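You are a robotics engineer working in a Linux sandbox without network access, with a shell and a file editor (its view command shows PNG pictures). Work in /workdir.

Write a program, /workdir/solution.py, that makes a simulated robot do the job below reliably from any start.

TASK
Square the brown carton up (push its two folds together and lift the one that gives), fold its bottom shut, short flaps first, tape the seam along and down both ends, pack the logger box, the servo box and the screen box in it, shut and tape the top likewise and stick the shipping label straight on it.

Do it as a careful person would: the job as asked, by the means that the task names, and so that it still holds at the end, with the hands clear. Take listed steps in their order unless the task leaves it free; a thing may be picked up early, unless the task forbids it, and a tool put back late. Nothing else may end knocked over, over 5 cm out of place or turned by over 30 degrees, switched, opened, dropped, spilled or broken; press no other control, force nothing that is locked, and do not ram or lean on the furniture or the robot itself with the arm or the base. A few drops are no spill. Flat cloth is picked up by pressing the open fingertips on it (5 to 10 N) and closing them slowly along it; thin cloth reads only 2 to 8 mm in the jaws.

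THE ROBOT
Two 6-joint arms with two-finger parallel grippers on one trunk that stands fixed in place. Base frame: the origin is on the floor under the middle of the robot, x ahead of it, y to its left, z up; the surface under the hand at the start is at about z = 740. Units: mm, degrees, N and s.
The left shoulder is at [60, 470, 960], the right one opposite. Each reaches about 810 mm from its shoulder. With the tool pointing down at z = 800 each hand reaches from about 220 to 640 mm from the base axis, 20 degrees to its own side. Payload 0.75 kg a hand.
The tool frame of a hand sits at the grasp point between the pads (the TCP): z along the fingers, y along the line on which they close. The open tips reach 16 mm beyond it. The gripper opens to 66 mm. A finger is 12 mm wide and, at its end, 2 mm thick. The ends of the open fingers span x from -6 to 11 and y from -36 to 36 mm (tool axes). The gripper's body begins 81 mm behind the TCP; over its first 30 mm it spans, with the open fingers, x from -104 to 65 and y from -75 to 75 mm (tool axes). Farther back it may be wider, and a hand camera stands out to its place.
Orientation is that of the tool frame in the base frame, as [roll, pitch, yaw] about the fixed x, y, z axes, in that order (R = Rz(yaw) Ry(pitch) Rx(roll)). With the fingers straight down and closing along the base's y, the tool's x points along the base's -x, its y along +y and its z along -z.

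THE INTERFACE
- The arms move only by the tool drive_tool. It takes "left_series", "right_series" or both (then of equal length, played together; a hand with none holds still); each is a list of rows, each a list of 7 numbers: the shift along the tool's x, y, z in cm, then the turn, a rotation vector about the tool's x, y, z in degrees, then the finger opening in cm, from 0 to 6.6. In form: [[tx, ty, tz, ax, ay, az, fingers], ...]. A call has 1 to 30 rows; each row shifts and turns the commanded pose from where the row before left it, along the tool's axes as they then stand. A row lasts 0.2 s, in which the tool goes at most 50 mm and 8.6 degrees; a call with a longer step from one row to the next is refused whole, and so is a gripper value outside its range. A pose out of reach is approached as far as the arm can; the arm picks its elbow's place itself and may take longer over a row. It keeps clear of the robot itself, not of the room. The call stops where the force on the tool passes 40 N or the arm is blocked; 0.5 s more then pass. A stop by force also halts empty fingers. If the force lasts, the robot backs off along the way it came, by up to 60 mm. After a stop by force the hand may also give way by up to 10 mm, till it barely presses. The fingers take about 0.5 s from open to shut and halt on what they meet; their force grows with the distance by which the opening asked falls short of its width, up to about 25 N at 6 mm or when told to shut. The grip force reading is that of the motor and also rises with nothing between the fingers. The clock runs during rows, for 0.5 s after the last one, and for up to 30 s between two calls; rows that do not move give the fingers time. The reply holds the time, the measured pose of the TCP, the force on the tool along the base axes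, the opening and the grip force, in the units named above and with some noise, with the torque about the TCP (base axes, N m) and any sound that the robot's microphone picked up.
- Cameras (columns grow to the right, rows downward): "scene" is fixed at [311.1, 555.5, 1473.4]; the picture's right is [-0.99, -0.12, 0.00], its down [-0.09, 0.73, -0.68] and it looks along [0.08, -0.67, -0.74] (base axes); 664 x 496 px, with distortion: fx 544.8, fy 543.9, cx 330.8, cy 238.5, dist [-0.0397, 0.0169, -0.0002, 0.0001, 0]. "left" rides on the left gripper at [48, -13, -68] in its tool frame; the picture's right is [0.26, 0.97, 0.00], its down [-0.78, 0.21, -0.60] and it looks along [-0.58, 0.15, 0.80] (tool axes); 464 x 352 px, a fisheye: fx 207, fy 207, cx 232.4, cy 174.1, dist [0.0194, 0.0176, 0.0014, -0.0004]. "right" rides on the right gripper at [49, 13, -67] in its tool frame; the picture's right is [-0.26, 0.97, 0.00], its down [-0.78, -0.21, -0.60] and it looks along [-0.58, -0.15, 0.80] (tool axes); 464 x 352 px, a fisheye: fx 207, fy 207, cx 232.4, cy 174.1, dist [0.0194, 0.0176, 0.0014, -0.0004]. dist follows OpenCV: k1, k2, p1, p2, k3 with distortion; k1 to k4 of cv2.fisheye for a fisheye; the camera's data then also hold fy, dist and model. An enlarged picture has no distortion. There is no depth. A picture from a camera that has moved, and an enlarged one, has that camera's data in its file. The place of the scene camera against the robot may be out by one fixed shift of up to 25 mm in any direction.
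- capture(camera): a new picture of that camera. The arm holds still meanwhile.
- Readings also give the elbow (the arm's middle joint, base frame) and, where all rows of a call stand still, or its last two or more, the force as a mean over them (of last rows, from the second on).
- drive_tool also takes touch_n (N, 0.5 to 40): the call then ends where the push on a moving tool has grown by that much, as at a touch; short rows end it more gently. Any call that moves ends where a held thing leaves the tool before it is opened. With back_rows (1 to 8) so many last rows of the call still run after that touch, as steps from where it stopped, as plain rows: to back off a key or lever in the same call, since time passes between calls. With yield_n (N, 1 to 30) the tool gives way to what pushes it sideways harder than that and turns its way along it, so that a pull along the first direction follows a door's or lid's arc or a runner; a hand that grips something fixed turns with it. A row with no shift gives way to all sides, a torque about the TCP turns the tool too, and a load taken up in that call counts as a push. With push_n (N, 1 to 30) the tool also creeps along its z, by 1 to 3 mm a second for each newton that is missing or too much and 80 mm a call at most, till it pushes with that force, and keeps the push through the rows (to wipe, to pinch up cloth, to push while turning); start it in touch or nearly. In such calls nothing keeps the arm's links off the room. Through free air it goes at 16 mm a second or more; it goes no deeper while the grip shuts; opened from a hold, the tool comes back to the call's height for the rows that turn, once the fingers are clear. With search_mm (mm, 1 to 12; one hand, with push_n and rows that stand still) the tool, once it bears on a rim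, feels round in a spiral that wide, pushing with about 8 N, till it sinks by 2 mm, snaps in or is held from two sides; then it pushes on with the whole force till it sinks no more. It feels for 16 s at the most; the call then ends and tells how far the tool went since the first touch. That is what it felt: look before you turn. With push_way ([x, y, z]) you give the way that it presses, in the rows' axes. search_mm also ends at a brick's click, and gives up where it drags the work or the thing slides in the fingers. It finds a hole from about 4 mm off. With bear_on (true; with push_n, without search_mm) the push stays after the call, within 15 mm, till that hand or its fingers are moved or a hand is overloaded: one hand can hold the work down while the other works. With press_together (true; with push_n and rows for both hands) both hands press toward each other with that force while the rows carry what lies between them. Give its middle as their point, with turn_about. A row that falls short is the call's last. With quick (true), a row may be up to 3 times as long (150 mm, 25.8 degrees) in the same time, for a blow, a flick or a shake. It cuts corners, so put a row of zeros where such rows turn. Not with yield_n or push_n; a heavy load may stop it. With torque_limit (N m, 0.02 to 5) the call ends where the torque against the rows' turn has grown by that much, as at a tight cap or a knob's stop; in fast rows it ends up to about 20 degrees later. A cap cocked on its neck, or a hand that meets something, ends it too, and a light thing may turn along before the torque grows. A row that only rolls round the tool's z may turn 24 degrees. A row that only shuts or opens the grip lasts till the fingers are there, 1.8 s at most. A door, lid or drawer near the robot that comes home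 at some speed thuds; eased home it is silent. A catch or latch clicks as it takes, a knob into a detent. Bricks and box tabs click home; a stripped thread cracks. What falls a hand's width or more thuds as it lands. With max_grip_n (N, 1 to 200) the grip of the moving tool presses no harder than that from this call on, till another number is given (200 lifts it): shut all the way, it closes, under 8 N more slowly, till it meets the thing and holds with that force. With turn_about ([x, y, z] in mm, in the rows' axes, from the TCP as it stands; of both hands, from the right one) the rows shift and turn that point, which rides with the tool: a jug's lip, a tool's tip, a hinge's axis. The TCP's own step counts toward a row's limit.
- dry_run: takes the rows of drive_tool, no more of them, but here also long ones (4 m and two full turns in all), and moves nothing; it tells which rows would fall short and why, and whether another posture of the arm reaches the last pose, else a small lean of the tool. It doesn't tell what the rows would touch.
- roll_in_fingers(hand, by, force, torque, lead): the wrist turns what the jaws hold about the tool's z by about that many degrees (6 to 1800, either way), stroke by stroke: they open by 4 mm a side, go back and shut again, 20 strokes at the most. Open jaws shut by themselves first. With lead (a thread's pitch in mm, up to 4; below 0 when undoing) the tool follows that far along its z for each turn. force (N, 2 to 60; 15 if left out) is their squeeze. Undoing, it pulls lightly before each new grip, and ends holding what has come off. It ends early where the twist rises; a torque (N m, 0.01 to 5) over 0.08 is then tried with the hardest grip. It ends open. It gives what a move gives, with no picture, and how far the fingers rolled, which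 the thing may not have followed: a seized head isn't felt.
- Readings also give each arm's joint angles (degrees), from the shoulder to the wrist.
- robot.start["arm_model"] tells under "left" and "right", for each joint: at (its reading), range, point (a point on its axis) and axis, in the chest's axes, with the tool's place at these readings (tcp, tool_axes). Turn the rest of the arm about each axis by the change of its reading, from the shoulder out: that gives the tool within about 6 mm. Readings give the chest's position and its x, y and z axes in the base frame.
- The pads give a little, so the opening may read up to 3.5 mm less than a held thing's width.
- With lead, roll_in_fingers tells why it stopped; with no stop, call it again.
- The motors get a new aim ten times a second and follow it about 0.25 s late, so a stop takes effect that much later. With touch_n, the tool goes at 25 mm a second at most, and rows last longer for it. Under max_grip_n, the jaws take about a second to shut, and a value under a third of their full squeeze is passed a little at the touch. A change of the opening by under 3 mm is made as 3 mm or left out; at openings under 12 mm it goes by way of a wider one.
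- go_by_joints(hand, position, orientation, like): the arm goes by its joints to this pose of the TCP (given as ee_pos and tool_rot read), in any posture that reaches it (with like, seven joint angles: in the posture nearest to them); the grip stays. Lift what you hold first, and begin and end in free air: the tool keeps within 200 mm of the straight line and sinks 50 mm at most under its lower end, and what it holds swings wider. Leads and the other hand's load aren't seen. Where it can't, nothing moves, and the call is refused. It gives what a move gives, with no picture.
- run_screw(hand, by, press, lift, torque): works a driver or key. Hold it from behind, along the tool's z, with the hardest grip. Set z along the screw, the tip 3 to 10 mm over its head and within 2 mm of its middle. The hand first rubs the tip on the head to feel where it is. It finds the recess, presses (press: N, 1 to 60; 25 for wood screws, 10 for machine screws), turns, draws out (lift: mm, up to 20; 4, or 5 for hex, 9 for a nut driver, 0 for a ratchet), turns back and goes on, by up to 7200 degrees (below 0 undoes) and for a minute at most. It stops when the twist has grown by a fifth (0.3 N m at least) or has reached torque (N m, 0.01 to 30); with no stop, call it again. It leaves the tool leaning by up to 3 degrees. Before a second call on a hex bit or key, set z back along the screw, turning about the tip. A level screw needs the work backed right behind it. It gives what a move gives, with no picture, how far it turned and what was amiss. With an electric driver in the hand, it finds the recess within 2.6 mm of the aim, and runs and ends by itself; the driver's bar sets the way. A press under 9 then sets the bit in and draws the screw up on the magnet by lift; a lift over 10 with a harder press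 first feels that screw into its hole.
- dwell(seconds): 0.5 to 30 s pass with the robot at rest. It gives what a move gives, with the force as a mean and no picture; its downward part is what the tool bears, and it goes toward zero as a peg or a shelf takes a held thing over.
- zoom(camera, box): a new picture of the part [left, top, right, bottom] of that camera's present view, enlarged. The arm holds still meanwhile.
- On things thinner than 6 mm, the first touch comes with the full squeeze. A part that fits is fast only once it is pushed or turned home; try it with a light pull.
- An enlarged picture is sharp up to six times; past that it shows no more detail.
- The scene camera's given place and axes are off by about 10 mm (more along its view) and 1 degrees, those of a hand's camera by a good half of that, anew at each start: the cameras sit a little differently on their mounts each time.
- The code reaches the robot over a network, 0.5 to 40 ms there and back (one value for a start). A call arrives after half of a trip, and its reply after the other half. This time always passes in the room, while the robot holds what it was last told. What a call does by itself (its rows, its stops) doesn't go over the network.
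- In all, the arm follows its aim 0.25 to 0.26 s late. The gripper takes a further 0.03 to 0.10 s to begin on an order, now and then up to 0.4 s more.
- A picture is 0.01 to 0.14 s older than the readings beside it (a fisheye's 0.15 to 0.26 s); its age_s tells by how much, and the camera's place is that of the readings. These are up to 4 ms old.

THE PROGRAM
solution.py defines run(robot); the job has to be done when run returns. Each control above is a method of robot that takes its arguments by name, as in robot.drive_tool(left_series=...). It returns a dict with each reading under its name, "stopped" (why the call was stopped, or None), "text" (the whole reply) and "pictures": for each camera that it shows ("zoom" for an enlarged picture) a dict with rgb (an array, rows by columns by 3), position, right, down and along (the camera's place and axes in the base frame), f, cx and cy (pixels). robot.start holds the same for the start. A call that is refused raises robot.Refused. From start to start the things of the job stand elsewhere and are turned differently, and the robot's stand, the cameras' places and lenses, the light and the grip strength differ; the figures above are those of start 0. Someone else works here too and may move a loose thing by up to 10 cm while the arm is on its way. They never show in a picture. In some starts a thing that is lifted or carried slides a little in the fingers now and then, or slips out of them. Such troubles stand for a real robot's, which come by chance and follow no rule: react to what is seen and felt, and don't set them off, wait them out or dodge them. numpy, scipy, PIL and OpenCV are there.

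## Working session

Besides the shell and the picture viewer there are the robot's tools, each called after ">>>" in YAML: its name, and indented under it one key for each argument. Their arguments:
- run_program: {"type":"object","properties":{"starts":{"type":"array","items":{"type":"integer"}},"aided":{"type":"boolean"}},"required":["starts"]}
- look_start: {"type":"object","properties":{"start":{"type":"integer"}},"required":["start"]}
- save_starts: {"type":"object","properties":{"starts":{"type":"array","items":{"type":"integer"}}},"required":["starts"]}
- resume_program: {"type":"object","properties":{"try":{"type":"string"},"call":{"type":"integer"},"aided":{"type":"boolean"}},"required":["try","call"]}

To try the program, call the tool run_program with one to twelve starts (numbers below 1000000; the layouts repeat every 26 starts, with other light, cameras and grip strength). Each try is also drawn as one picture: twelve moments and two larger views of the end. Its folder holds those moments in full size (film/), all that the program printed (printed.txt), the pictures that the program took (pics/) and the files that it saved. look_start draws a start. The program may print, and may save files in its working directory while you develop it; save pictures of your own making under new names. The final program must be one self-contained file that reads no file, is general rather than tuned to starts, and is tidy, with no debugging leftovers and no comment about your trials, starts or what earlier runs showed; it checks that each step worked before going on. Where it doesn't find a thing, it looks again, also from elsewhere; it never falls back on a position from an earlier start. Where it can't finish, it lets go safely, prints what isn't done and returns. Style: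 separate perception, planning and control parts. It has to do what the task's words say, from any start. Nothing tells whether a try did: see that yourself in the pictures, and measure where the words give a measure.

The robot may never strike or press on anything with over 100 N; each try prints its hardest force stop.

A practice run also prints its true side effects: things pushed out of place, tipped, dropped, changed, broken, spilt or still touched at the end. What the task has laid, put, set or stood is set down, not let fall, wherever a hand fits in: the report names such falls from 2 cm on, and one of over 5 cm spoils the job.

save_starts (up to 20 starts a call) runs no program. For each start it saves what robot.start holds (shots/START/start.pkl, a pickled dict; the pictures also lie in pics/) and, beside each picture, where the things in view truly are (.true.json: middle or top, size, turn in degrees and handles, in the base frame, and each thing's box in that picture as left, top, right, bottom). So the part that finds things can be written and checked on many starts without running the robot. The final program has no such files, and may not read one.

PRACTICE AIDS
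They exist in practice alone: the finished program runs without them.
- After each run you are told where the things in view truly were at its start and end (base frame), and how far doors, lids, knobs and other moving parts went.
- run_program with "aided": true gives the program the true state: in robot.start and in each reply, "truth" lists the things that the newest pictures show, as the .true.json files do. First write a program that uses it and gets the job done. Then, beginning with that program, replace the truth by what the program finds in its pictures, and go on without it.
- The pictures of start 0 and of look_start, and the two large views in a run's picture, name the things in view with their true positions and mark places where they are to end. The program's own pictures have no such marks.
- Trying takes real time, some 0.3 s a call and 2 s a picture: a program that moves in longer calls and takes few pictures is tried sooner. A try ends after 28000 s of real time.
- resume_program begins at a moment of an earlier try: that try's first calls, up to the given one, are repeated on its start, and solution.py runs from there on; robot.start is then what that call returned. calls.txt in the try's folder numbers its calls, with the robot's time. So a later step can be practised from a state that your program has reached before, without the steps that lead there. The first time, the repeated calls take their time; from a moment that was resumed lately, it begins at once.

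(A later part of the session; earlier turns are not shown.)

```bash
cd /workdir; cat dev/see.py
```

```text
"""perception"""
import cv2
from functools import partial
from scipy.ndimage import map_coordinates, uniform_filter1d
from plan import *

BOARD, FLAP = 3.5, 75.0
MAT = vec(.30, .45, .336)


def colours(rgb):
    """Masks of the colours that the things of the job have, in a balanced picture."""
    h, s, v = cv2.cvtColor(cv2.GaussianBlur(rgb, (0, 0), .6), cv2.COLOR_RGB2HSV).transpose(2, 0, 1)
    return dict(card=(h > 18) & (h < 47) & (s > .3) & (v > .2), teal=(h > 160) & (h < 192) & (s > .55) & (v > .12),
                blue=(h > 194) & (h < 232) & (s > .58) & (v > .1), white=(s < .23) & (v > .42) & ((h < 100) | (h > 170) | (s < .13)),
                roll=((h < 46) | (h > 345)) & (s > .48) & (v > .13),
                table=(h > 95) & (h < 230) & (s > .2) & (s < .6) & (v > .15), mat=(h > 95) & (h < 170) & (s > .2) & (s < .5) & (v > .15))


class Eye:
    """A hand's camera: its lens, its colour balance and its place on the hand."""

    def __init__(self, arm, picture):
        self.arm, self.f, self.centre = arm, vec(picture['f'], picture['fy']), vec(picture['cx'], picture['cy'])
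        self.mount = arm.reading.inv() @ Pose(picture['position'], np.c_[picture['right'], picture['down'], picture['along']])
        self.shift = np.zeros(6)
        self.gain = np.ones(3)
        self.angle = np.linspace(0, 1.6, 800)
        self.radius = self.angle * np.polyval([*picture['dist'][::-1], 1], self.angle ** 2)

    def pixels(self, q):
        r = np.hypot(q[..., 0], q[..., 1]) + 1e-9
        return q[..., :2] * (np.interp(np.arctan2(r, q[..., 2]), self.angle, self.radius) / r)[..., None] * self.f + self.centre

    def rays(self, uv):
        d = (uv - self.centre) / self.f
        r = np.linalg.norm(d, axis=-1, keepdims=True) + 1e-9
        angle = np.interp(r, self.radius, self.angle)
        return np.concatenate([d / r * np.sin(angle), np.cos(angle)], -1)

    def balance(self, views):
        """Set the colour balance by the green mat."""
        rgb = np.vstack([v.raw[::2, ::2] for v in views]).astype(np.float32) / 255
        for _ in range(2):
            mat = colours(rgb * self.gain.astype(np.float32))['mat']
            self.gain = MAT / np.median(rgb[mat], 0)
        for v in views:
            v.develop()


class View:
    """A picture, with the arm's readings and the parts of it that the robot itself does not cover."""

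    def __init__(self, eye, rgb, other=None):
        self.eye, self.q, self.gap, self.slop = eye, eye.arm.q, eye.arm.gap, np.zeros(6)
        self.raw, self.other = rgb, other
        self.develop()
        self.place()
        self.cover()

    def develop(self):
        self.rgb = (self.raw * self.eye.gain / 255).astype(np.float32)
        self.masks = colours(self.rgb)

    def place(self):
        arm = self.eye.arm
        tool, points, dirs = chain(arm.side, self.q + arm.offset)
        self.tool, self.points, self.dirs = arm.base @ tool, points[[0, 1, 2, 3, 4, 5, 0, 0]], np.vstack([dirs, X, Y])
        self.pose = (self.tool @ self.eye.mount.nudged(self.eye.shift)).nudged(self.slop)

    def cover(self):
        rows, columns = self.rgb.shape[:2]
        free = np.zeros((rows, columns), np.uint8)
        cv2.circle(free, self.eye.centre.astype(int), int(self.eye.f[0] * 1.08), 1, -1)
        free[:3] = free[rows - 25:] = 0
        mount = self.eye.mount.nudged(self.eye.shift)
        for s in (1, -1):
            outline = cv2.convexHull(self.eye.pixels(mount.local((FINGER + Y * self.gap / 2) * vec(1, s, 1))).astype(np.int32))
            cv2.fillPoly(free, [outline], 0)
            cv2.polylines(free, [outline], True, 0, 9)
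        for ball in () if self.other is None else self.other:
            if self.pose.local(ball[:3])[2] > 0:
                cv2.circle(free, self.pixels(ball[:3]).astype(int), int(self.eye.f[0] * ball[3] / norm(ball[:3] - self.pose.p)) + 2, 0, -1)
        self.free = free

    def pixels(self, points):
        return self.eye.pixels(self.pose.local(points))

    def read(self, image, uv):
        return map_coordinates(image.astype(np.float32), [uv[..., 1], uv[..., 0]], order=1)


class Thing:
    """A model made of blocks. shape(state) gives (pose, half size, colour) of each; spread is how unsure the state is."""

    def __init__(self, shape, state, spread, level=TABLE, turns=()):
        self.shape, self.state, self.spread = shape, np.array(state, float), np.array(spread, float)
        self.level, self.turns, self.share = level, turns, 0

    def blocks(self, change=0):
        parts = self.shape(self.state + change)
        return np.array([b[0].p for b in parts]), np.array([b[0].R for b in parts]), np.array([b[1] for b in parts]), [b[2] for b in parts]


def stand(state, z=TABLE):
    return Pose((state[0], state[1], z), turn(Z * state[2]))


def carton_slabs(skew=90., flaps=np.zeros(8)):
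    """(pose, half size) of each wall, its bottom flap and its top flap; x runs along the carton, y to its top."""
    d = vec(cosd(skew), 0, sind(skew)) * 75
    hinges = [-110 * X - d, 110 * X - d, 110 * X + d, -110 * X + d]
    slabs = []
    for i in range(4):
        a, b = hinges[i], hinges[(i + 1) % 4]
        along = unit(b - a)
        inward = cross(along, Y)
        length, height = norm(b - a) / 2, (45.5, 41.7)[i % 2]
        middle = (a + b - inward * BOARD) / 2
        slabs.append((Pose(middle, np.c_[along, Y, inward]), vec(length, height, BOARD / 2)))
        for end, fold in ((-Y, flaps[i]), (Y, flaps[i + 4])):
            out = end * cosd(fold) + inward * sind(fold)
            slabs.append((Pose(middle + end * height + out * FLAP / 2, np.c_[along, out, cross(along, out)]),
                          vec(length - BOARD, FLAP / 2, BOARD / 2)))
    return slabs


def lying_carton(state):
    """x, y and turn of the wall that lies on the table, and the angle at its folds."""
    frame = stand(state, TABLE + BOARD) @ Pose(vec(cosd(state[3]), 0, sind(state[3])) * 75)
    return [(frame @ pose, half, 'card') for pose, half in carton_slabs(state[3])]


UPRIGHT = np.c_[-Y, -Z, X]


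def placed_carton(attitude, height, lower, state):
    """x, y and turn of its middle, the angle at its folds and those of the near, right, far and left flap of one end."""
    frame = stand(state, height) @ Pose(R=attitude)
    return [(frame @ pose, half, 'card') for pose, half in carton_slabs(state[3], np.r_[state[4:], [lower] * 4])]


def box_shape(size, colour, state):
    return [(stand(state, TABLE + size[2] / 2), vec(*size) / 2, colour)]


def first_hits(origin, rays, centres, frames, halves):
    """Distance along each ray to each block (inf where it misses)."""
    o = np.einsum('bi,bij->bj', origin - centres, frames)[:, None]
    d = rays @ frames
    d = np.where(np.abs(d) < 1e-9, 1e-9, d)
    middle, half = -o / d, halves[:, None] / np.abs(d)
    enter, leave = (middle - half).max(2), (middle + half).min(2)
    return np.where((enter < leave) & (enter > 0), enter, np.inf)


def outline(view, centres, frames, halves, names, step=5):
    """Points where one colour ends in the view: block, place on it, pixel and outward direction."""
    eye = np.einsum('bi,bij->bj', view.pose.p - centres, frames)
    block, place, way = [], [], []
    for b, (o, h) in enumerate(zip(eye, halves)):
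        for axis in np.flatnonzero((h > 4) & (names[b] != 'dark')):
            i, j = (axis + 1) % 3, (axis + 2) % 3
            n = int(np.clip(2 * h[axis] * view.eye.f[0] / norm(o) / step, 2, 30))
            for si, sj in ((1, 1), (1, -1), (-1, 1), (-1, -1)):
                if (si * o[i] > h[i]) != (sj * o[j] > h[j]):
                    p = np.zeros((n, 3))
                    p[:, axis], p[:, i], p[:, j] = np.linspace(-1, 1, n + 2)[1:-1] * h[axis], si * h[i], sj * h[j]
                    block += [b] * n
                    way += [axis] * n
                    place.append(p)
    block, place = np.array(block), np.vstack(place)
    points = centres[block] + np.einsum('nij,nj->ni', frames[block], place)
    uv = view.pixels(points)
    along = view.pixels(points + frames[block, :, way]) - uv
    out = np.c_[-along[:, 1], along[:, 0]] / (np.linalg.norm(along, axis=1, keepdims=True) + 1e-9)
    keep = view.read(view.free, uv) > .99
    block, place, uv, out = block[keep], place[keep], uv[keep], out[keep]
    def first(offset):
        t = first_hits(view.pose.p, view.eye.rays(uv + out * offset) @ view.pose.R.T, centres, frames, halves)
        return np.where(np.isfinite(t.min(0)), t.argmin(0), -1)
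    out[first(.1) == block] *= -1
    kinds = np.array([*names, ''])
    keep = (first(-.1) == block) & (kinds[first(.1)] != kinds[block]) & (kinds[first(2.5)] != kinds[block])
    return block[keep], place[keep], uv[keep], out[keep]


def edges(view, kinds, uv, out, reach):
    """How far along out each colour truly ends (pixels), and whether that could be told."""
    s = np.arange(-reach - 4, reach + 4.1, .5)
    line = uv[:, None] + out[:, None] * s[:, None]
    inside = np.zeros(line.shape[:2])
    for kind in set(kinds):
        inside[kinds == kind] = view.read(view.masks[kind], line[kinds == kind])
    share, free = uniform_filter1d(inside, 5), uniform_filter1d(view.read(view.free, line), 9)
    score = share[:, 4:-12] * (1 - share[:, 12:-4]) * (free[:, 8:-8] > .99)
    best = (score * (1 - .3 * (s[8:-8] / reach) ** 2)).argmax(1)
    rows = np.arange(len(uv))
    offset, good = s[8:-8][best], score[rows, best] > .6
    for _ in range(2):
        near = uv[:, None] + out[:, None] * (offset[:, None] + np.linspace(-2.5, 2.5, 11))[..., None]
        profile = np.stack([view.read(view.rgb[..., c], near) for c in range(3)], -1)
        contrast = profile[:, :2].mean(1) - profile[:, -2:].mean(1)
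        mix = np.einsum('nkc,nc->nk', profile - profile[:, -2:].mean(1, keepdims=True), contrast) / (np.sum(contrast ** 2, 1, keepdims=True) + 1e-9)
        offset = offset + np.clip(np.clip(mix, 0, 1)[:, 1:-1].sum(1) * .5 - 2.25, -1.5, 1.5)
    return offset, good & (np.linalg.norm(contrast, axis=1) > .06)


SLOP = vec(.5, .5, .5, .1, .1, .1)
ARM_SPREAD, MOUNT_SPREAD = vec(.6, .6, .6, 2, 1.2, 4, 2.5, 2.5, 2.5, .5, .5), vec(6, 6, 8, .6, .6, .6)


def fit(views, things, reaches, calibrate=False, slop=SLOP, around=()):
    """Bring the things' outlines onto the pictures' edges; gives for each thing the share of its outline that was found."""
    hiding = [(*t.blocks()[:3], ['dark'] * len(t.blocks()[3])) for t in around]
    eyes = list(dict.fromkeys(v.eye for v in views)) if calibrate else []
    groups = [(t, 'state', t.spread) for t in things] + [(v, 'slop', slop) for v in views]
    groups += [g for e in eyes for g in ((e.arm, 'errors', ARM_SPREAD), (e, 'shift', MOUNT_SPREAD))]
    ends = np.cumsum([len(g[2]) for g in groups])
    span = {g[0]: slice(end - len(g[2]), end) for g, end in zip(groups, ends)}
    spread = np.concatenate([g[2] for g in groups]) + 1e-6
    x = np.concatenate([getattr(owner, name) for owner, name, _ in groups])
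    prior = np.where(np.arange(len(x)) < ends[len(things) - 1], x, 0)
    for reach in reaches:
        parts = [t.blocks() for t in things] + hiding
        centres, frames, halves = (np.concatenate([p[k] for p in parts]) for k in range(3))
        names, owner = np.concatenate([p[3] for p in parts]), np.concatenate([[k] * len(p[3]) for k, p in enumerate(parts)])
        first = np.cumsum([0] + [len(p[3]) for p in parts])
        moves = [(k, span[t].start + i, *(a - b for a, b in zip(t.blocks(np.eye(len(t.state))[i] * .01)[:2], parts[k])))
                 for k, t in enumerate(things) for i in np.flatnonzero(t.spread)]
        rows, errors, whose, tried = [], [], [], np.zeros(len(things))
        for v in views:
            block, place, uv, out = outline(v, centres, frames, halves, names)
            tried += np.bincount(owner[block], minlength=len(things))
            if not len(block):
                continue
            offset, good = edges(v, names[block], uv, out, reach)
            block, place, uv, out = block[good], place[good], uv[good], out[good]
            points = centres[block] + np.einsum('nij,nj->ni', frames[block], place)
            slope = np.stack([((v.pixels(points + d * .1) - uv) * out).sum(1) * 10 for d in np.eye(3)], 1)
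            J = np.zeros((len(block), len(x)))
            for k, column, shift, swing in moves:
                mine = owner[block] == k
                b = block[mine] - first[k]
                J[mine, column] = ((shift[b] + np.einsum('nij,nj->ni', swing[b], place[mine])) * slope[mine]).sum(1) * 100
            camera = -np.c_[slope, np.radians(np.cross(points - v.pose.p, slope))]
            J[:, span[v]] = camera
            if calibrate:
                J[:, span[v.eye]] = np.c_[camera[:, :3] @ v.tool.R, camera[:, 3:] @ v.tool.R]
                turns = camera @ np.c_[np.radians(np.cross(v.dirs, v.pose.p - v.points)), v.dirs].T
                J[:, span[v.eye.arm]] = np.c_[turns[:, :6], camera[:, :3], turns[:, 6:]]
            rows.append(J), errors.append(offset[good]), whose.append(owner[block])
        if not rows:
            return np.zeros(len(things))
        J, error, whose = np.vstack(rows), np.concatenate(errors), np.concatenate(whose)
        step = np.zeros(len(x))
        for scale in (reach / 2, reach / 4, reach / 6):
            weight = 1 / (1 + ((error - J @ step) / max(scale, .4)) ** 2) / max(scale, .6) ** 2
            normal = J.T @ (J * weight[:, None]) + np.diag(spread ** -2)
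            step = np.linalg.solve(normal, J.T @ (error * weight) + (prior - x) / spread ** 2)
        x = x + step
        for item, name, _ in groups:
            setattr(item, name, x[span[item]])
        for v in views:
            v.place()
    fit.last = dict(normal=normal - np.diag(spread ** -2), error=error - J @ step, cov=np.linalg.inv(normal), span=span, whose=whose, tried=tried)
    doubt = np.sqrt(np.diag(np.linalg.inv(normal)))
    for t in things:
        t.doubt = doubt[span[t]]
    return np.bincount(whose[np.abs(error - J @ step) < 1], minlength=len(things)) / np.maximum(tried, 12)


ROLLER = vec(142, -51, 0)
GUN_PARTS = [(Pose((-88, -17, 0)), vec(65, 10, 20), 'roll')] + [
    (Pose((38, 7.5, 0), turn(Z * a)), vec(54.5, 10.8, 25), 'roll') for a in np.arange(0, 180, 22.5)] + [(Pose(ROLLER), vec(11, 11, 25), 'dark')]


def gun_shape(state):
    return [(stand(state, TABLE + 29) @ pose, half, colour) for pose, half, colour in GUN_PARTS]


def label_shape(state):
    frame = stand(state, TABLE + 75)
    return [(frame, vec(57, 38, .3), 'white'), (frame @ Pose((26, 0, -38)), vec(59, 60, 37), 'dark')]


GRID = np.stack(np.meshgrid(np.arange(60, 820, 4.), np.arange(-760, 760, 4.), indexing='ij'), -1)


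def solid(mask, convex):
    """The mask without the holes that print leaves in it."""
    mask = cv2.morphologyEx(mask.astype(np.uint8), cv2.MORPH_CLOSE, np.ones((5, 5)))
    for contour in cv2.findContours(mask, cv2.RETR_EXTERNAL, cv2.CHAIN_APPROX_SIMPLE)[0]:
        if cv2.contourArea(contour) < 8000:
            cv2.fillPoly(mask, [cv2.convexHull(contour) if convex else contour], 1)
    return mask


def search(views, thing, taken=()):
    """Likely states of a thing, best first, from where its colour fills all views at the height of its top."""
    centres, frames, halves, names = Thing(thing.shape, np.r_[0, 0, 0, thing.state[3:]], thing.spread).blocks()
    points = np.dstack([GRID, np.full(GRID.shape[:2], thing.level)])
    hits, seen = np.zeros((2, *GRID.shape[:2]), np.float32)
    for v in views:
        uv = v.pixels(points)
        sight = v.pose.p - points
        free = v.read(v.free, uv) * (sight[..., 2] / np.linalg.norm(sight, axis=2)) ** 3
        hits += free * v.read(solid(v.masks[names[0]], names[0] in ('teal', 'blue')), uv)
        seen += free
    filled = (hits / (seen + .05)) ** 2
    search.last = filled
    for block in taken:
        filled[depth(points.reshape(-1, 3), block).reshape(filled.shape) < 4] = 0
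    corners = centres[:, None] + np.einsum('bij,bkj->bki', frames, halves[:, None] * np.array(list(np.ndindex(2, 2, 2))) * 2 - halves[:, None])
    corners, found = corners[np.array(names) == names[0]], []
    size = int(np.abs(corners[..., :2]).max() * 1.5 / 4) + 8
    for angle in thing.turns:
        inside = np.zeros((2 * size + 1,) * 2, np.uint8)
        for part in corners @ turn(Z * angle).T:
            cv2.fillConvexPoly(inside, cv2.convexHull(np.int32(np.round(part[:, 1::-1] / 4 + size))), 1)
        rim = cv2.dilate(inside, np.ones((9, 9))) - inside
        score = cv2.filter2D(filled, -1, inside / inside.sum() - rim / rim.sum(), borderType=cv2.BORDER_CONSTANT)
        at = np.unravel_index(score.argmax(), score.shape)
        found.append((score[at], np.r_[GRID[at], angle, thing.state[3:]]))
    return [state for _, state in sorted(found, key=lambda f: -f[0])]


BOXES = {'logger box': (vec(120, 55, 40), 'teal'), 'servo box': (vec(75, 50, 34), 'blue'), 'screen box': (vec(80, 50, 30), 'white')}
SURE = .45


class Scene:
    """The things of the job, and where they were last seen."""

    def __init__(self):
        spread = (20, 20, 10)
        self.things = {'carton': Thing(lying_carton, (0, 0, 0, 2.5), (*spread, .1), TABLE + 6, range(-170, -9, 5)),
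                       'label': Thing(label_shape, (0, 0, 0), spread, TABLE + 75, range(-60, 61, 10)),
                       'tape gun': Thing(gun_shape, (0, 0, 0), spread, TABLE + 50, range(0, 360, 10))}
        for name, (size, colour) in BOXES.items():
            self.things[name] = Thing(partial(box_shape, size, colour), (0, 0, 0), spread, TABLE + size[2] - 2, range(0, 180, 10))
        self.known = set()

    def __getitem__(self, name):
        return self.things[name]

    def others(self, *names):
        return [t for n, t in self.things.items() if n in self.known and n not in names]

    def blocks(self, *but):
        return [b[:2] for t in self.others(*but) for b in t.shape(t.state)]

    def survey(self, views):
        """Find all things, and with their help the errors of the arms and the cameras; gives the names of those not found."""
        eyes = dict.fromkeys(v.eye for v in views)
        for eye in eyes:
            eye.balance([v for v in views if v.eye is eye])
        self.known.clear()
        carton = self['carton']
        carton.state = search(views, carton)[0]
        if fit(views, [carton], (30, 25, 20, 12, 8, 5, 3), True, 2 * SLOP)[0] > SURE:
            for v in views:
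                v.cover()
            for name in self.things:
                self.find(name, views)
            fit(views, self.others(), (3, 2, 2), True)
        return [n for n in self.things if n not in self.known]

    def track(self, name, views, reaches=(6, 4, 3, 2), start=None):
        """Fit a thing from where it is believed to be; True if the pictures bear the result out."""
        thing = self[name]
        before, thing.state = thing.state, thing.state if start is None else start
        thing.share = fit(views, [thing], reaches, around=self.others(name))[0]
        if thing.share < SURE:
            thing.state = before
            return False
        self.known.add(name)
        return True

    def find(self, name, views):
        """Search the whole table for a thing."""
        taken = [] if name == 'carton' else [(pose, half + 40 * Z) for pose, half in self.blocks(name, 'carton')]
        return any(self.track(name, views, (10, 6, 4, 3, 2), state) for state in search(views, self[name], taken)[:3])


def bare_share(views, points):
    """How much of these points on the table shows as bare mat in the view that sees most of it."""
    shares = [0]
    for v in views:
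        uv = v.pixels(points)
        shares.append((v.read(v.free, uv) * v.read(v.masks['table'], uv)).mean())
    return max(shares)
```

```bash
cd /workdir; cat dev/ways.py dev/har.py
```

```text
from see import *
from itertools import product

DOWN = axes(-Z, y=Y)
NATURAL = vec(0, 0, 0, 0, 90, 0)
OTHER = {'left': 'right', 'right': 'left'}
SURVEY = {'left': [(19, 30, 86, 48, 50, 141), (17, 38, 80, -123, -70, 12), (41, 7, 131, 92, 13, -102), (75, 21, 101, -36, 40, -80),
                   (82, 35, 69, -32, 68, 104), (46, 47, 61, 53, 77, 50)],
          'right': [(-3, 27, 91, 16, 100, -99), (-2, -40, 156, 60, 52, -28), (52, 13, 119, 126, -49, 88), (69, -16, 144, -56, 40, -30),
                    (77, 32, 84, -30, 89, 89), (29, 28, 72, 40, 92, 105)]}
PATCHES = {'left': [(560, 20, -35), (460, 190, -30), (360, 480, 0)], 'right': [(570, -170, 30), (480, -330, 10), (440, -500, 0)]}
FLAT = Pose((330, 85, TABLE), turn(-90 * Z))
WORK = [(Pose((330, 40, TABLE)), vec(145, 320, 100)), (Pose((330, -275, TABLE)), vec(45, 55, 100))]


def finger(point, R, y=0, back=0):
    """Tool pose with these axes that puts the point of a finger, y from the middle and back from its end, at point."""
    return Pose(point - R @ vec(0, y, 16 - back), R)


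def lookout(side, target, bearing, distance, dip):
    """Tool pose from which the hand's camera sees the target beside the fingers."""
    R = turn(Z * bearing) @ turn(Y * (dip - 42)) @ DOWN
    return Pose(target - distance * turn(Z * bearing) @ vec(cosd(dip), 0, -sind(dip)) - R @ vec(48, -13 * SIGN[side], -68), R)


def bearing(side, point):
    d = point - shoulder(side)
    return atand(d[1], d[0])


def path_room(side, poses, blocks, gap, held=np.zeros((0, 3))):
    """Least distance of the hand, of the points that it holds and of the arm from the blocks along a path."""
    least = np.inf
    for pose in filled(poses):
        q = ik(side, pose, None, None)
        if q is None:
            return -np.inf
        points = np.vstack([hand_points(pose, gap), np.c_[pose.at(held), np.zeros(len(held))], balls(side, q)[len(HAND_BALLS) - 1:]])
        least = min(least, clearance(points, blocks))
    return least


def corners(half):
    return np.array(list(product((-1, -.5, 0, .5, 1), (-1, 0, 1), (-1, 1)))) * half


def box_grasp(size, tilt, depth=16, ahead=0):
    return finger(vec(ahead + depth * sind(tilt) / 2, 0, size[2] / 2 - depth), axes(X * sind(tilt) - Z * cosd(tilt), y=Y))


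class Transfer:
    """One hand's way of taking a box by a grasp (in its frame) and setting it down elsewhere, its foot this high in between."""

    def __init__(self, side, size, grasp, start, end, height):
        self.side, self.size, self.grasp, self.end = side, size, grasp, end
        self.take, self.put = start @ grasp, end @ grasp
        self.hover = self.take - self.take.R[:, 2] * 45 + Z * 15
        lift = lambda box: box @ grasp + Z * (height + size[2] / 2 - box.p[2])
        out = (self.take.p - shoulder(side)) * vec(1, 1, 0)
        self.high = [self.take + Z * 45, lift(start) - unit(out) * np.clip(norm(out) - 500, 0, (height - TABLE - 45) / 2), lift(end)]
        self.room = posture(side, self.path)[0]

    @property
    def path(self):
        return [self.hover, self.take, *self.high, self.put]

    def clear(self, blocks, receiver=()):
        """Whether nothing is touched on the way; only the last descent may come near the receiver."""
        side, held = self.side, self.grasp.local(corners(self.size / 2))
        return (self.room > 12 and path_room(side, [self.hover, self.take], [*ROOM, *blocks, *receiver], 66) > 3
                and path_room(side, self.high, [*ROOM, *blocks, *receiver], 55, held) > 8
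                and path_room(side, [self.high[-1], self.put], [*ROOM, *blocks], 66) > 3)


PACKING = {'logger box': (5, -31, 0, 13, 20), 'servo box': (24, 31, 0, 12, 5), 'screen box': (10, -31, 41, 18, 15)}


def desk(z):
    return Pose((325, 0, z))


def facing(side, box):
    """The box's pose with its x axis pointing away from the arm."""
    return box if box.R[:, 0] @ (box.p - shoulder(side)) > 0 else box @ Pose(R=turn(180 * Z))


def plan_packing(name, box, top, blocks):
    """The best way for a box from its place into the carton whose opening is top, or None."""
    size, (x, y, z, tilt, ahead) = BOXES[name][0], PACKING[name]
    end = top @ Pose((x, y, z + size[2] / 2 - 86))
    ways = [Transfer(s, size, box_grasp(size, tilt, 12, ahead), facing(s, box), end, top.p[2] + FLAP + 17) for s in SIDES]
    ways = [w for w in ways if w.clear(blocks, [(top - Z * 9, vec(79, 114, 84))])]
    return max(ways, key=lambda w: w.room, default=None)


def plan_staging(name, box, blocks, carton, reserved, bare):
    """A way for a box to a bare spot outside the reserved blocks from which it can be packed, or None."""
    size, grasps = BOXES[name][0], []
    for side, tilt, yaw, ahead in product(SIDES, range(-10, 51, 10), (0, -10, 10, -20, 20), (0, -12, -size[0] / 4)):
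        start, grasp = facing(side, box @ Pose(R=turn(Z * yaw))), box_grasp(size, tilt, 16, ahead)
        room = posture(side, [start @ grasp])[0]
        if room > 16 and path_room(side, [start @ grasp], [*ROOM, *blocks, *carton], 66) > 3:
            grasps.append((abs(tilt) + 2 * abs(yaw) - ahead + 1.5 * max(0, 45 - room), side, start, grasp))
    spots = {s: [] for s in SIDES}
    for side, x, y in product(SIDES, range(280, 620, 30), range(-380, 600, 30)):
        reach = norm(vec(x, y) - shoulder(side)[:2])
        spot = stand((x, y, bearing(side, vec(x, y, 0))), TABLE + size[2] / 2)
        points = footprint(name, spot)
        if 250 < reach < 610 and clearance(points, reserved) > 5 and clearance(points, [*blocks, *carton]) > 28 and bare(spot, size):
            spots[side].append((norm(spot.p - box.p) + 5 * max(0, reach - 490) - 2 * min(50, clearance(points, [*blocks, *reserved])), spot))
    for _, side, start, grasp in sorted(grasps, key=lambda g: g[0])[:12]:
        for _, spot in sorted(spots[side], key=lambda s: s[0])[:8]:
            ways = (Transfer(side, size, grasp, start, spot, TABLE + height) for height in (45, 65, 110, 200))
            way = next((w for w in ways if w.clear([*blocks, *carton])), None)
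            if way and plan_packing(name, spot, desk(833), blocks):
                return way
    return None


def footprint(name, box):
    return np.c_[box.at(corners(BOXES[name][0] / 2)), np.zeros(30)]


def plan_drag(name, box, blocks):
    """(hand, its pose on the box, shift) that draws a far box nearer to an arm, or None."""
    found = []
    for side, swing, length, tilt in product(SIDES, (0, 20, -20, 40, -40, 55, -55), (100, 70, 45), (20, 30, 40, 50)):
        out = turn(Z * bearing(side, box.p))[:, 0]
        shift = -turn(Z * swing) @ out * length
        press = finger(box.p + out * 10 + Z * (BOXES[name][0][2] / 2 + 8.5 * sind(tilt)), axes(out * sind(tilt) - Z * cosd(tilt), x=-Z))
        room = posture(side, [press, press + shift])[0]
        if (room > 15 and all(clearance(footprint(name, box + shift * t), blocks) > 10 for t in (.3, .65, 1))
                and path_room(side, [press + Z * 50, press, press + shift], blocks, 20) > 10):
            found.append((max(540, norm((box.p + shift - shoulder(side))[:2])) + (abs(swing) + length + tilt) / 5 - min(room, 40), side, press, shift))
    return min(found, key=lambda f: f[0])[1:] if found else None


def slide_way(start):
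    """Poses of the flat carton on its way to the place where it is squared: it turns late, clear of what stood beside it."""
    return [start, Pose((start.p + FLAT.p) / 2, start.toward(FLAT, .3).R), FLAT]


def fold_tips(side, out=0, z=0, v=0, tilt=47):
    """A shut hand at the left or right fold of the flat carton, out from it and z above the table."""
    s = SIGN[side]
    return finger(vec(75 - s * (186 + out), v, z), axes(s * X * sind(tilt) - Z * cosd(tilt), x=-Y))


def plan_slide(start, blocks):
    """For each hand, its pose on the flat carton when they clamp it between its folds."""
    found, way = [], slide_way(start)
    for v in (0, -30, 30, -60, -85):
        grips, worst, inset = {}, 25, BOARD * (abs(v) > 45)
        left = fold_tips('left', -inset, 2, v)
        options = {'left': [left.turned(Z * yaw, left.at(0, 0, 16)) for yaw in (0, 15, -15)],
                   'right': [finger(vec(264 - inset + 2 * roll, v, 5), axes(-X * sind(20) - Z * cosd(20), x=roll * X)) for roll in (1, -1)]}
        for side in SIDES:
            def merit(grip):
                near = start @ (grip - X * SIGN[side] * 8)
                return min(posture(side, [near + Z * 50] + [p @ grip for p in way])[0], 25, 2 * path_room(side, [near, start @ grip], blocks, 0))
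            grips[side] = max(options[side], key=merit)
            worst = min(worst, merit(grips[side]))
        found.append((worst - abs(v) / 10, grips))
    return max(found, key=lambda f: f[0])[1]
"""development harness: logs, truth, resume"""
import pickle, glob, os, time, traceback, sys
from job2 import *
np.set_printoptions(precision=1, suppress=True, linewidth=220)
def f0(a): return '['+' '.join(f'{x:.0f}' for x in a)+']'
def f1(a): return '['+' '.join(f'{x:.1f}' for x in a)+']'
TN={'label':'shipping label','tape gun':'red tape gun'}
WALLS=('front','right','back','left')
class Dev(Job):
    def __init__(s,robot):
        s.n=0; s.truth={}; s.fresh=set(); s.at=0; s.f=open('log.txt','a',buffering=1); s.t0=time.time()
        if robot.start.get('clock',1)>1:
            s.robot,s.reply=robot,robot.start; best=1e9
            st=os.getcwd().split('_start')[-1].split('_')[0]
            for f in sorted(glob.glob(f'/workdir/runs/*_start{st}/key_*.pkl'),key=os.path.getmtime)[-150:]:
                k=pickle.load(open(f,'rb')); d=abs(k[0]-s.reply['clock'])*.02+np.abs(k[1]-s.key()).sum()*.1
                if d<=best: best,g=d,f
            s.__dict__.update(pickle.load(open(g.replace('key_','state_'),'rb')))
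            for a in s.arms.values(): a.read(robot.start)
            s.log('resumed',g,round(best,2))
        else: super().__init__(robot)
        s.upd(robot.start)
    def key(s): return np.r_[s.reply['left_ee_pos'],s.reply['right_ee_pos']]
    def save(s,tag):
        s.log('SAVED',tag,'call',s.n)
        pickle.dump((s.reply['clock'],s.key()),open(f'key_{tag}.pkl','wb'))
        pickle.dump({k:v for k,v in s.__dict__.items() if k not in('robot','reply','f','t0')},open(f'state_{tag}.pkl','wb'))
    def log(s,*a): print(f"[{s.n} {s.reply['clock']:.0f}s]",*[f1(x) if isinstance(x,np.ndarray) and x.ndim==1 else f'{x:.2f}' if isinstance(x,float) else x for x in a],file=s.f)
    def upd(s,r):
        if r.get('truth'): s.fresh={t['name'] for t in r['truth']}
        for t in r.get('truth',[]) or []: s.truth[t['name']]=t
    def call(s,name,**k):
        s.n+=1; r=super().call(name,**k); s.upd(r)
        if r.get('stopped'): s.log('STOP',r['stopped'][:110])
        for l in r['text'].split('\n'):
            if any(w in l for w in('sound','heard','microph','short','out of reach')): s.log('>>',l[:160])
        return r
    def look(s,side):
        v=super().look(side); v.n=s.n
        with open('views.pkl','ab') as f: pickle.dump(dict(n=s.n,side=side,raw=cv2.imencode('.png',v.raw)[1],q=v.q,gap=v.gap,other=v.other,truth={n:s.truth[n] for n in s.fresh},
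              things={n:(t.shape,t.state.copy(),t.spread.copy(),t.level,t.turns) for n,t in s.scene.things.items()}),f)
        return v
    def keep(s,tag,x): pickle.dump(s.eyes,open('eyes.pkl','wb')); s.log(*[f'{h} {f1(s[h].errors)} {f1(s.eyes[h].shift)}' for h in SIDES])
    def show(s,tag='',*hs): s.log(tag,*[f'| {h[0].upper()} {f0(s[h].pose.p)} e{f0(s[h].error)} F{f0(s[h].force)} g{s[h].gap:.0f}' for h in hs or SIDES])
    def now(s,n): return s.truth.get('brown carton '+n,{}).get('now',np.nan)
    def true_carton(s):
        T={n:s.truth[n] for n in s.fresh}
        nm=[('brown carton' if (w,p)==('front','wall') else f'brown carton {w} {p}') for w in WALLS for p in('wall','bottom flap','top flap')]
        th=[T[n]['now'] if 'back' not in n else 180-T[n]['now'] for n in nm[3::3] if n in T]
        if not th or sum(n in T for n in nm)<4: return None,'?'
        fl=[T.get(n,{}).get('now',0) for n in nm[1::3]+nm[2::3]]
        S=carton_slabs(th[0],fl); A=np.array([x[0].p for x,n in zip(S,nm) if n in T]); B=np.array([T[n]['centre'] for n in nm if n in T])
        R=Rotation.align_vectors(B-B.mean(0),A-A.mean(0))[0].as_matrix(); P=Pose(B.mean(0)-R@A.mean(0),R)
        g=lambda L:' '.join(f"{T[n]['now']:.0f}" if n in T else '-' for n in L)
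        fw=P.at(-75*cosd(th[0]),0,-75*sind(th[0]))
        return P,f"c{f1(P.p)} fw{f0(fw)} u{atand(R[1,0],R[0,0]):.1f}/{R[2,0]:.2f} vz{R[2,1]:.2f} th{th[0]:.1f} bot {g(nm[1::3])} top {g(nm[2::3])}"
    def flaps(s):
        if s.truth:
            if not any('carton' in n for n in s.fresh): s.call('capture',camera='scene')
            s.log('   true',s.true_carton()[1])
    def compare(s,name):
        t=s.scene[name]; k=s.truth.get(TN.get(name,name)); tr=''
        if name=='carton': tr=s.true_carton()[1] if s.truth else ''
        elif k:
            yaw=k['yaw']+(90 if name=='label' or (name in BOXES and k['size'][1]>k['size'][0]) else 0)
            tr=f"err {f1(np.r_[t.state[:2]-k['centre'][:2],wrap(t.state[2]-yaw,360 if name=='tape gun' else 180)])} z{k['centre'][2]:.0f} t{k.get('tilt')}"+('' if TN.get(name,name) in s.fresh else ' (old)')
        s.log('  see',name,t.state,f'share {t.share:.2f}',tr)
    def in_hand(s,name,side):
        k=s.truth.get(TN.get(name,name))
        if k: s.log('  in hand',name,s[side].pose.local(vec(*k['centre'])),'tilt',k.get('tilt'),'gap',s[side].gap,'' if TN.get(name,name) in s.fresh else '(old)')
    def go(s,last=99):
        steps=s.steps(); ok='ok'
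        try:
            while s.at<min(last,len(steps)):
                s.log('=====',steps[s.at][0]); steps[s.at][1](); s.at+=1; s.save(s.at)
        except Failed as e: ok=f'FAILED {steps[s.at][0]}: {e}'; s.log(ok)
        except Exception: ok='CRASH '+traceback.format_exc()[-300:]; s.log(traceback.format_exc())
        print(ok,f"| {s.n} calls {s.reply['clock']:.0f}s sim {time.time()-s.t0:.0f}s real")
```

```bash
cd /workdir; cat dev/job2.py
```

```text
from ways import *
from itertools import chain as chained

NO_PUSH = (np.zeros(3), 16 * Z)


class Worker(Control):
    """The two hands with their cameras."""

    def __init__(self, robot):
        super().__init__(robot)
        self.eyes = {s: Eye(self[s], robot.start['pictures'][s]) for s in SIDES}
        self.scene = Scene()
        self.held = {s: () for s in SIDES}
        self.overview = []

    def obstacles(self):
        wall = min(-600, self.scene['tape gun'].state[1] - 140)
        return [*ROOM, *self.scene.blocks(), (Pose((0, wall - 300, 1000)), vec(1500, 300, 1000)),
                (Pose((500, 0, TABLE)), vec(1000, 1500, 40 if self.scene.known else 80))]

    def body(self, side):
        return balls(side, self[side].q + self[side].offset, self.held[side])

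    def travel(self, side, end):
        """Go to these joint angles round all that is known."""
        for _ in range(3):
            q = self[side].q + self[side].offset
            vias = [q, *route(side, q, end, self.obstacles(), self.body(OTHER[side]), self.held[side])]
            if all(self.jump(side, fk(side, q), q) for a, b in zip(vias, vias[1:]) for q in hops(side, a, b)):
                return
        raise Failed(f'the {side} arm is blocked')

    def fingers(self, wait=3, **grip):
        self.move(dict.fromkeys(grip), grip=grip, wait=wait)

    def enter(self, side, path, grip=None):
        """Go to the first pose of path by the joints, in the posture that suits the whole path."""
        room, q = posture(side, path)
        self.log('enter', side, round(room), q) #dbg
        if room < 0:
            raise Failed(f'the {side} hand cannot reach {path[-1].p.round()}')
        if grip is not None and grip != self[side].grip:
            self.fingers(0, **{side: grip})
        self.travel(side, q)

    def park(self, *sides):
        for s in sides:
            q = ik(s, Pose((300, SIGN[s] * 400, 1000), DOWN), NATURAL)
            if np.abs(q - self[s].q).max() > 10:
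                self.travel(s, q)

    def ease(self, *sides):
        for s in sides:
            self[s].fix, self[s].push = np.zeros(6), NO_PUSH

    def look(self, side):
        return View(self.eyes[side], self.call('capture', camera=side)['pictures'][side]['rgb'], self.body(OTHER[side]))

    def look_from(self, side, target, bearing, distance=320, dip=55):
        """A view of the target from about that bearing, in a list; the list is empty if there is no such place for the hand."""
        for off, more in product((0, 15, -15, 30, -30), (0, -10)):
            room, q = posture(side, [lookout(side, target, bearing + off, distance, dip + more)], NATURAL)
            if room > 10 and clearance(balls(side, q, self.held[side]), self.obstacles(), self.body(OTHER[side])) > 35:
                self.travel(side, q)
                return [self.look(side)]
        return []

    def look_over(self, poses=dict.fromkeys(SIDES, ())):
        """Views of the whole table, with one arm out of the way at a time."""
        views = []
        for s in SIDES:
            self.park(OTHER[s])
            for q in poses[s]:
                self.travel(s, vec(*q))
                views.append(self.look(s))
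            for x, y, way in PATCHES[s]:
                views += self.look_from(s, vec(x, y, TABLE), way, 340, 60)
        self.park('right')
        return views

    def locate(self, name):
        """Look for a thing where it was, then all over the table."""
        thing = self.scene[name]
        target = vec(*thing.state[:2], TABLE)
        side = min(SIDES, key=lambda s: norm(target - shoulder(s)))
        self.park(OTHER[side])
        views = self.look_from(side, target, bearing(side, target))
        if not (views and (self.scene.track(name, views) or self.scene.find(name, views)) or self.scene.find(name, self.look_over())):
            raise Failed(f'the {name} is not to be found')

    def still_there(self, name, *sides):
        """Whether the hands, from where they are, see the thing about where it was."""
        before = self.scene[name].state
        seen = self.scene.track(name, [self.look(s) for s in sides])
        self.compare(name) #dbg
        return seen and np.abs(self.scene[name].state - before)[:3].max() < 6

    def watch_carton(self, reaches=(14, 10, 6, 4, 3, 2)):
        """Measure the carton from both sides; False if it is not as it was believed to be."""
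        carton, views = self.scene['carton'], []
        target = carton.blocks()[0].mean(0)
        for way in (65, 20):
            for s in SIDES:
                views += self.look_from(s, target, -SIGN[s] * way, 380, 45)
            if views and self.scene.track('carton', views, reaches) and carton.share > .7:
                self.compare('carton') #dbg
                return True
        self.compare('carton') #dbg
        return False


class Job(Worker):
    def steps(self):
        return [('finding the things', self.survey), ('making room', self.make_room), ('squaring the carton', self.square),
                ('standing the carton up', self.stand_up)]

    def survey(self):
        self.fingers(0, left=66, right=66)
        for _ in range(2):
            self.overview += self.look_over(SURVEY)
            missing = self.scene.survey(self.overview)
            self.keep('survey', self.overview) #dbg
            for n in self.scene.things: self.compare(n) #dbg
            if not missing:
                return
        raise Failed(f'the {missing[0]} is not to be found')

    def box(self, name):
        return self.scene[name].shape(self.scene[name].state)[0][0]

    def carry_box(self, name, way):
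        """Take a box and set it down as planned; False if it had moved or got away."""
        side, size, arm = way.side, way.size, self[way.side]
        planned = self.box(name)
        self.park(OTHER[side])
        self.enter(side, way.path, 66)
        if not self.still_there(name, side):
            return False
        take = self.box(name) @ planned.inv() @ way.take
        self.move({side: take - take.R[:, 2] * 25})
        self.trim(side)
        if self.move({side: take}, speed=50):
            self.trim(side)
            self.show('at box', side) #dbg
            self.fingers(4, **{side: 0})
            self.log('gap', arm.gap) #dbg
        holding = lambda: abs(arm.gap - size[1]) < 8 and arm.grip == 0
        if holding():
            arm.load = (.1, 20 * Z)
            self.move({side: way.high}, speed=120)
        placed = holding()
        if placed:
            self.trim(side, tol=2)
            self.in_hand(name, side) #dbg
            self.move({side: way.put + Z * 15}, speed=80)
            self.trim(side, free=[Z], tries=1)
            self.move({side: way.put}, speed=40)
            self.show('put', side) #dbg
            placed = holding()
            self.scene[name].state = vec(*way.end.p[:2], atand(way.end.R[1, 0], way.end.R[0, 0]))
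        arm.load = (0, Z)
        self.fingers(**{side: min(66, size[1] + 9)})
        self.move({side: [arm.goal + Z * 30, way.high[-1] + Z * 20] if placed else arm.goal + Z * 40}, speed=100)
        return placed

    def bare(self, spot, size):
        return bare_share(self.overview, spot.at(corners(size / 2 + vec(15, 25, 0))) * vec(1, 1, 0) + Z * TABLE) > .6

    def drag_box(self, name, side, press, shift):
        """Draw a box along the table under the fingertips."""
        self.park(OTHER[side])
        self.enter(side, [press + Z * 50, press, press + shift], 20)
        if self.still_there(name, side):
            self.move({side: press + Z * 12})
            self.trim(side)
            self.move({side: press}, push={side: (-6 * Z, 16 * Z)}, speed=30, wait=1)
            self.show('pressed', side) #dbg
            self.move({side: press + shift}, push={side: (4 * unit(shift) - 6 * Z, 16 * Z)}, speed=40)
            self.show('dragged', side) #dbg
            self.ease(side)
            self.move({side: self[side].pose + Z * 50})
            self.scene[name].state = self.scene[name].state + shift

    def stage(self, astray, reserved):
        """Bring the boxes that are astray to places from which they can be packed."""
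        for _ in range(8):
            names = [n for n in BOXES if astray(n)]
            carton = self.scene.blocks(*(n for n in self.scene.things if n != 'carton'))
            lifts = ((n, plan_staging(n, self.box(n), self.scene.blocks(n, 'carton'), carton, reserved, self.bare)) for n in names)
            drags = ((n, plan_drag(n, self.box(n), self.scene.blocks(n))) for n in names)
            name, way = next(((n, w) for n, w in chained(lifts, drags) if w), (None, None))
            if way is None:
                self.log('left', names) #dbg
                return
            if isinstance(way, Transfer):
                self.log('stage', name, way.side, way.end.p, 'room', way.room, 'tilt', np.degrees(np.arccos(-way.take.R[2, 2])), 'z', way.high[-1].p[2]) #dbg
                if self.carry_box(name, way) and self.still_there(name, way.side):
                    continue
            else:
                self.log('drag', name, way[0], way[2], 'tilt', np.degrees(np.arccos(-way[1].R[2, 2]))) #dbg
                self.drag_box(name, *way)
            self.locate(name)
            self.compare(name) #dbg

    def make_room(self):
        """Clear the boxes from the middle of the table and bring the flat carton there."""
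        carton = self.scene['carton']
        within = lambda name, blocks: clearance(footprint(name, self.box(name)), blocks) < 0
        for _ in range(5):
            start = stand(carton.state)
            if norm(start.p - FLAT.p) < 25 and abs(carton.state[2] + 90) < 8:
                break
            reserved = WORK + [(p @ Pose((35, 0, 0)), vec(270, 125, 100)) for p in slide_way(start)]
            self.stage(lambda n: within(n, reserved), reserved)
            self.slide(start)
            if not self.watch_carton() and not self.scene.find('carton', self.look_over()):
                raise Failed('the carton is not to be found')
        else:
            raise Failed('the flat carton does not come to the middle')
        self.stage(lambda n: within(n, WORK) or not plan_packing(n, self.box(n), desk(833), self.scene.blocks(n, 'carton')), WORK)

    def slide(self, start):
        """Clamp the flat carton between its folds and carry it just above the table."""
        grips = plan_slide(start, self.scene.blocks('carton'))
        self.log('grips', grips['left'].p, grips['left'].R[:, 2], grips['right'].p, grips['right'].R[:, 0]) #dbg
        hands = lambda carton, out=0: {s: carton @ (grips[s] - X * SIGN[s] * out) for s in SIDES}
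        way = [p + Z * 8 for p in filled(slide_way(start))]
        self.park(*SIDES)
        for s in SIDES:
            self.enter(s, [hands(start, 8)[s] + Z * 70] + [hands(p)[s] for p in way], 0)
        if not self.still_there('carton', *SIDES):
            return
        start = stand(self.scene['carton'].state)
        self.move({s: p + Z * 12 for s, p in hands(start, 8).items()}, speed=80)
        self.trim(*SIDES)
        self.move(hands(start, 6), speed=30)
        self.trim(*SIDES, tol=1)
        self.show('beside') #dbg
        press = lambda poses: {s: ([p.R[:, 0] * SIGN[s] * 8 for p in poses], 16 * Z) for s in SIDES}
        self.move(hands(start), speed=20)
        self.move(hands(start), push=press([start]), wait=2)
        self.show('clamped') #dbg
        self.move({s: [hands(p)[s] for p in way] for s in SIDES}, push=press(way), speed=70, spin=15)
        self.show('carried') #dbg
        self.move(hands(FLAT), speed=30)
        self.scene['carton'].state = vec(*FLAT.p[:2], -90, 2.5)
        self.ease(*SIDES)
        self.move(hands(FLAT))
        self.move({s: [p + Z * 3, p + Z * 80] for s, p in hands(FLAT, 15).items()}, speed=80)

    def square(self):
        carton = self.scene['carton']
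        for height in (7.5, 6, 9, 7.5, 5, 8.5):
            if carton.state[3] < 10:
                self.push_folds(height)
            carton.spread[3] = 10
            if self.watch_carton() and carton.state[3] > 80:
                return
            carton.state[3], carton.spread[3] = 2.5, .1
            if not self.watch_carton() and not self.scene.find('carton', self.look_over()):
                raise Failed('the carton is not to be found')
            self.make_room()
        raise Failed('the folds do not give')

    def push_folds(self, height):
        """Push the folds together, lift the right one and lead it over until the creases keep the carton square."""
        left, right, carton = self['left'], self['right'], self.scene['carton']
        self.park(*SIDES)
        for s in SIDES:
            self.enter(s, [stand(carton.state) @ fold_tips(s, 10, z) for z in (80, 0)], 0)
        if not self.still_there('carton', *SIDES):
            return
        frame = stand(carton.state)
        u, v = frame.R[:, 0], frame.R[:, 1]
        tips = lambda z: {s: frame @ fold_tips(s, out, z) for s, out in (('left', 5), ('right', 14))}
        self.move(tips(12), speed=80)
        self.trim(*SIDES)
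        self.move(tips(-2), speed=30)
        height += right.pose.at(0, 0, 16)[2] - TABLE
        self.log('tip on table', left.pose.at(0, 0, 16)[2] - TABLE, right.pose.at(0, 0, 16)[2] - TABLE) #dbg
        self.move({'right': frame @ fold_tips('right', 6, height)}, speed=30)
        self.trim('right', tol=.6)
        for out in range(-1, -60, -3):
            for arm in (left, right):
                arm.fix[:3] -= .5 * v * (arm.error[:3] @ v)
            right.fix[2] -= .5 * right.error[2]
            self.move({'right': frame @ fold_tips('right', out, height), 'left': left.goal + u * 1.5 * (out < -9)}, speed=30, relax=False)
            if right.force @ u > 27:
                break
        self.show(f'pushed {out}'); self.flaps() #dbg
        self.move({'right': right.goal + Z * 24}, speed=15, relax=False)
        self.show('lifted'); self.flaps() #dbg
        tip = right.pose.at(0, 0, 16)
        hinge = tip - Z * (tip[2] - TABLE - 4.5) - u * np.sqrt(150 ** 2 - (tip[2] - TABLE - 4.5) ** 2)

        def arc(angle, r=142):
            tilt = np.interp(angle, (90, 140), (47, 5))
            return finger(hinge + r * (u * cosd(angle) + Z * sind(angle)), axes(-u * sind(tilt) - Z * cosd(tilt), x=-v))
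        self.ease(*SIDES)
        stop = left.pose - Z * 3
        self.move({'right': arc(15), 'left': stop}, speed=40, relax=False)
        self.move({'right': [arc(a) for a in range(25, 96, 10)]}, speed=40, relax=False)
        self.show('upright'); self.flaps() #dbg
        self.move({'left': [stop - u * 15 + Z * 15, stop - u * 140 + Z * 220]})
        self.move({'right': [arc(a, 143) for a in (105, 115, 125, 132, 138)]}, speed=40, wait=5, relax=False)
        self.show('over'); self.flaps() #dbg
        self.move({'right': [arc(a, min(143 + (138 - a) * .7, 175)) for a in range(130, 55, -10)]}, speed=60)
        self.move({'right': right.goal + Z * 60})
        carton.state = vec(*(hinge - 110 * u)[:2], carton.state[2], 92)

    def quarter_turn(self, start, end, wall, point, grip, roll):
        """Clamp the carton between the fingertips of both hands on the walls at +-wall, and set it down turned."""
        up = start.R[2] * cosd(roll) + end.R[2] * sind(roll)
        out = {s: unit(wall) * SIGN[s] * np.sign(end.R[1] @ wall) for s in SIDES}
        grips = {s: finger(point + out[s] * (norm(wall) + 1), axes(-out[s] * cosd(8) - up * sind(8), x=-up)) for s in SIDES}
        hands = lambda carton, gap=0: {s: carton @ (grips[s] + out[s] * gap) for s in SIDES}
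        way = [start + Z * 30] + [start.toward(end, k / 8) + Z * (30 + 25 * sind(180 * k / 8)) for k in range(1, 9)]
        press = lambda poses: {s: ([-p.R @ out[s] * 10 for p in poses], 16 * Z) for s in SIDES}
        for s in SIDES:
            self.enter(s, [hands(start, 45)[s] + Z * 60] + [hands(p)[s] for p in (start, *way, end)], grip)
        self.move(hands(start, 14))
        self.trim(*SIDES)
        self.move(hands(start), speed=30)
        self.move(hands(start), push=press([start]), wait=2)
        self.show('clamped') #dbg
        self.move({s: [hands(p)[s] for p in way] for s in SIDES}, push=press(way), speed=100)
        self.show('up') #dbg
        self.move(hands(end), speed=40)
        self.ease(*SIDES)
        self.move(hands(end))
        self.move(hands(end, 25), speed=80)
        self.move({s: self[s].goal + Z * 90 for s in SIDES})

    def stand_up(self):
        carton = self.scene['carton']
        start = stand(carton.state, TABLE + BOARD) @ Pose(vec(cosd(carton.state[3]), 0, sind(carton.state[3])) * 75)
        end = Pose(desk(TABLE + 120.5).p, UPRIGHT)
        self.quarter_turn(start, end, 113.5 * X, vec(0, 0, 25), 66, 45)
        self.scene.things['carton'] = Thing(partial(placed_carton, UPRIGHT, end.p[2], 0), (*end.p[:2], 0, 90, 0, 0, 0, 0), (20, 20, 10, 3, 3, 3, 3, 3))
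        if not self.watch_carton():
            raise Failed('the carton does not stand')
```

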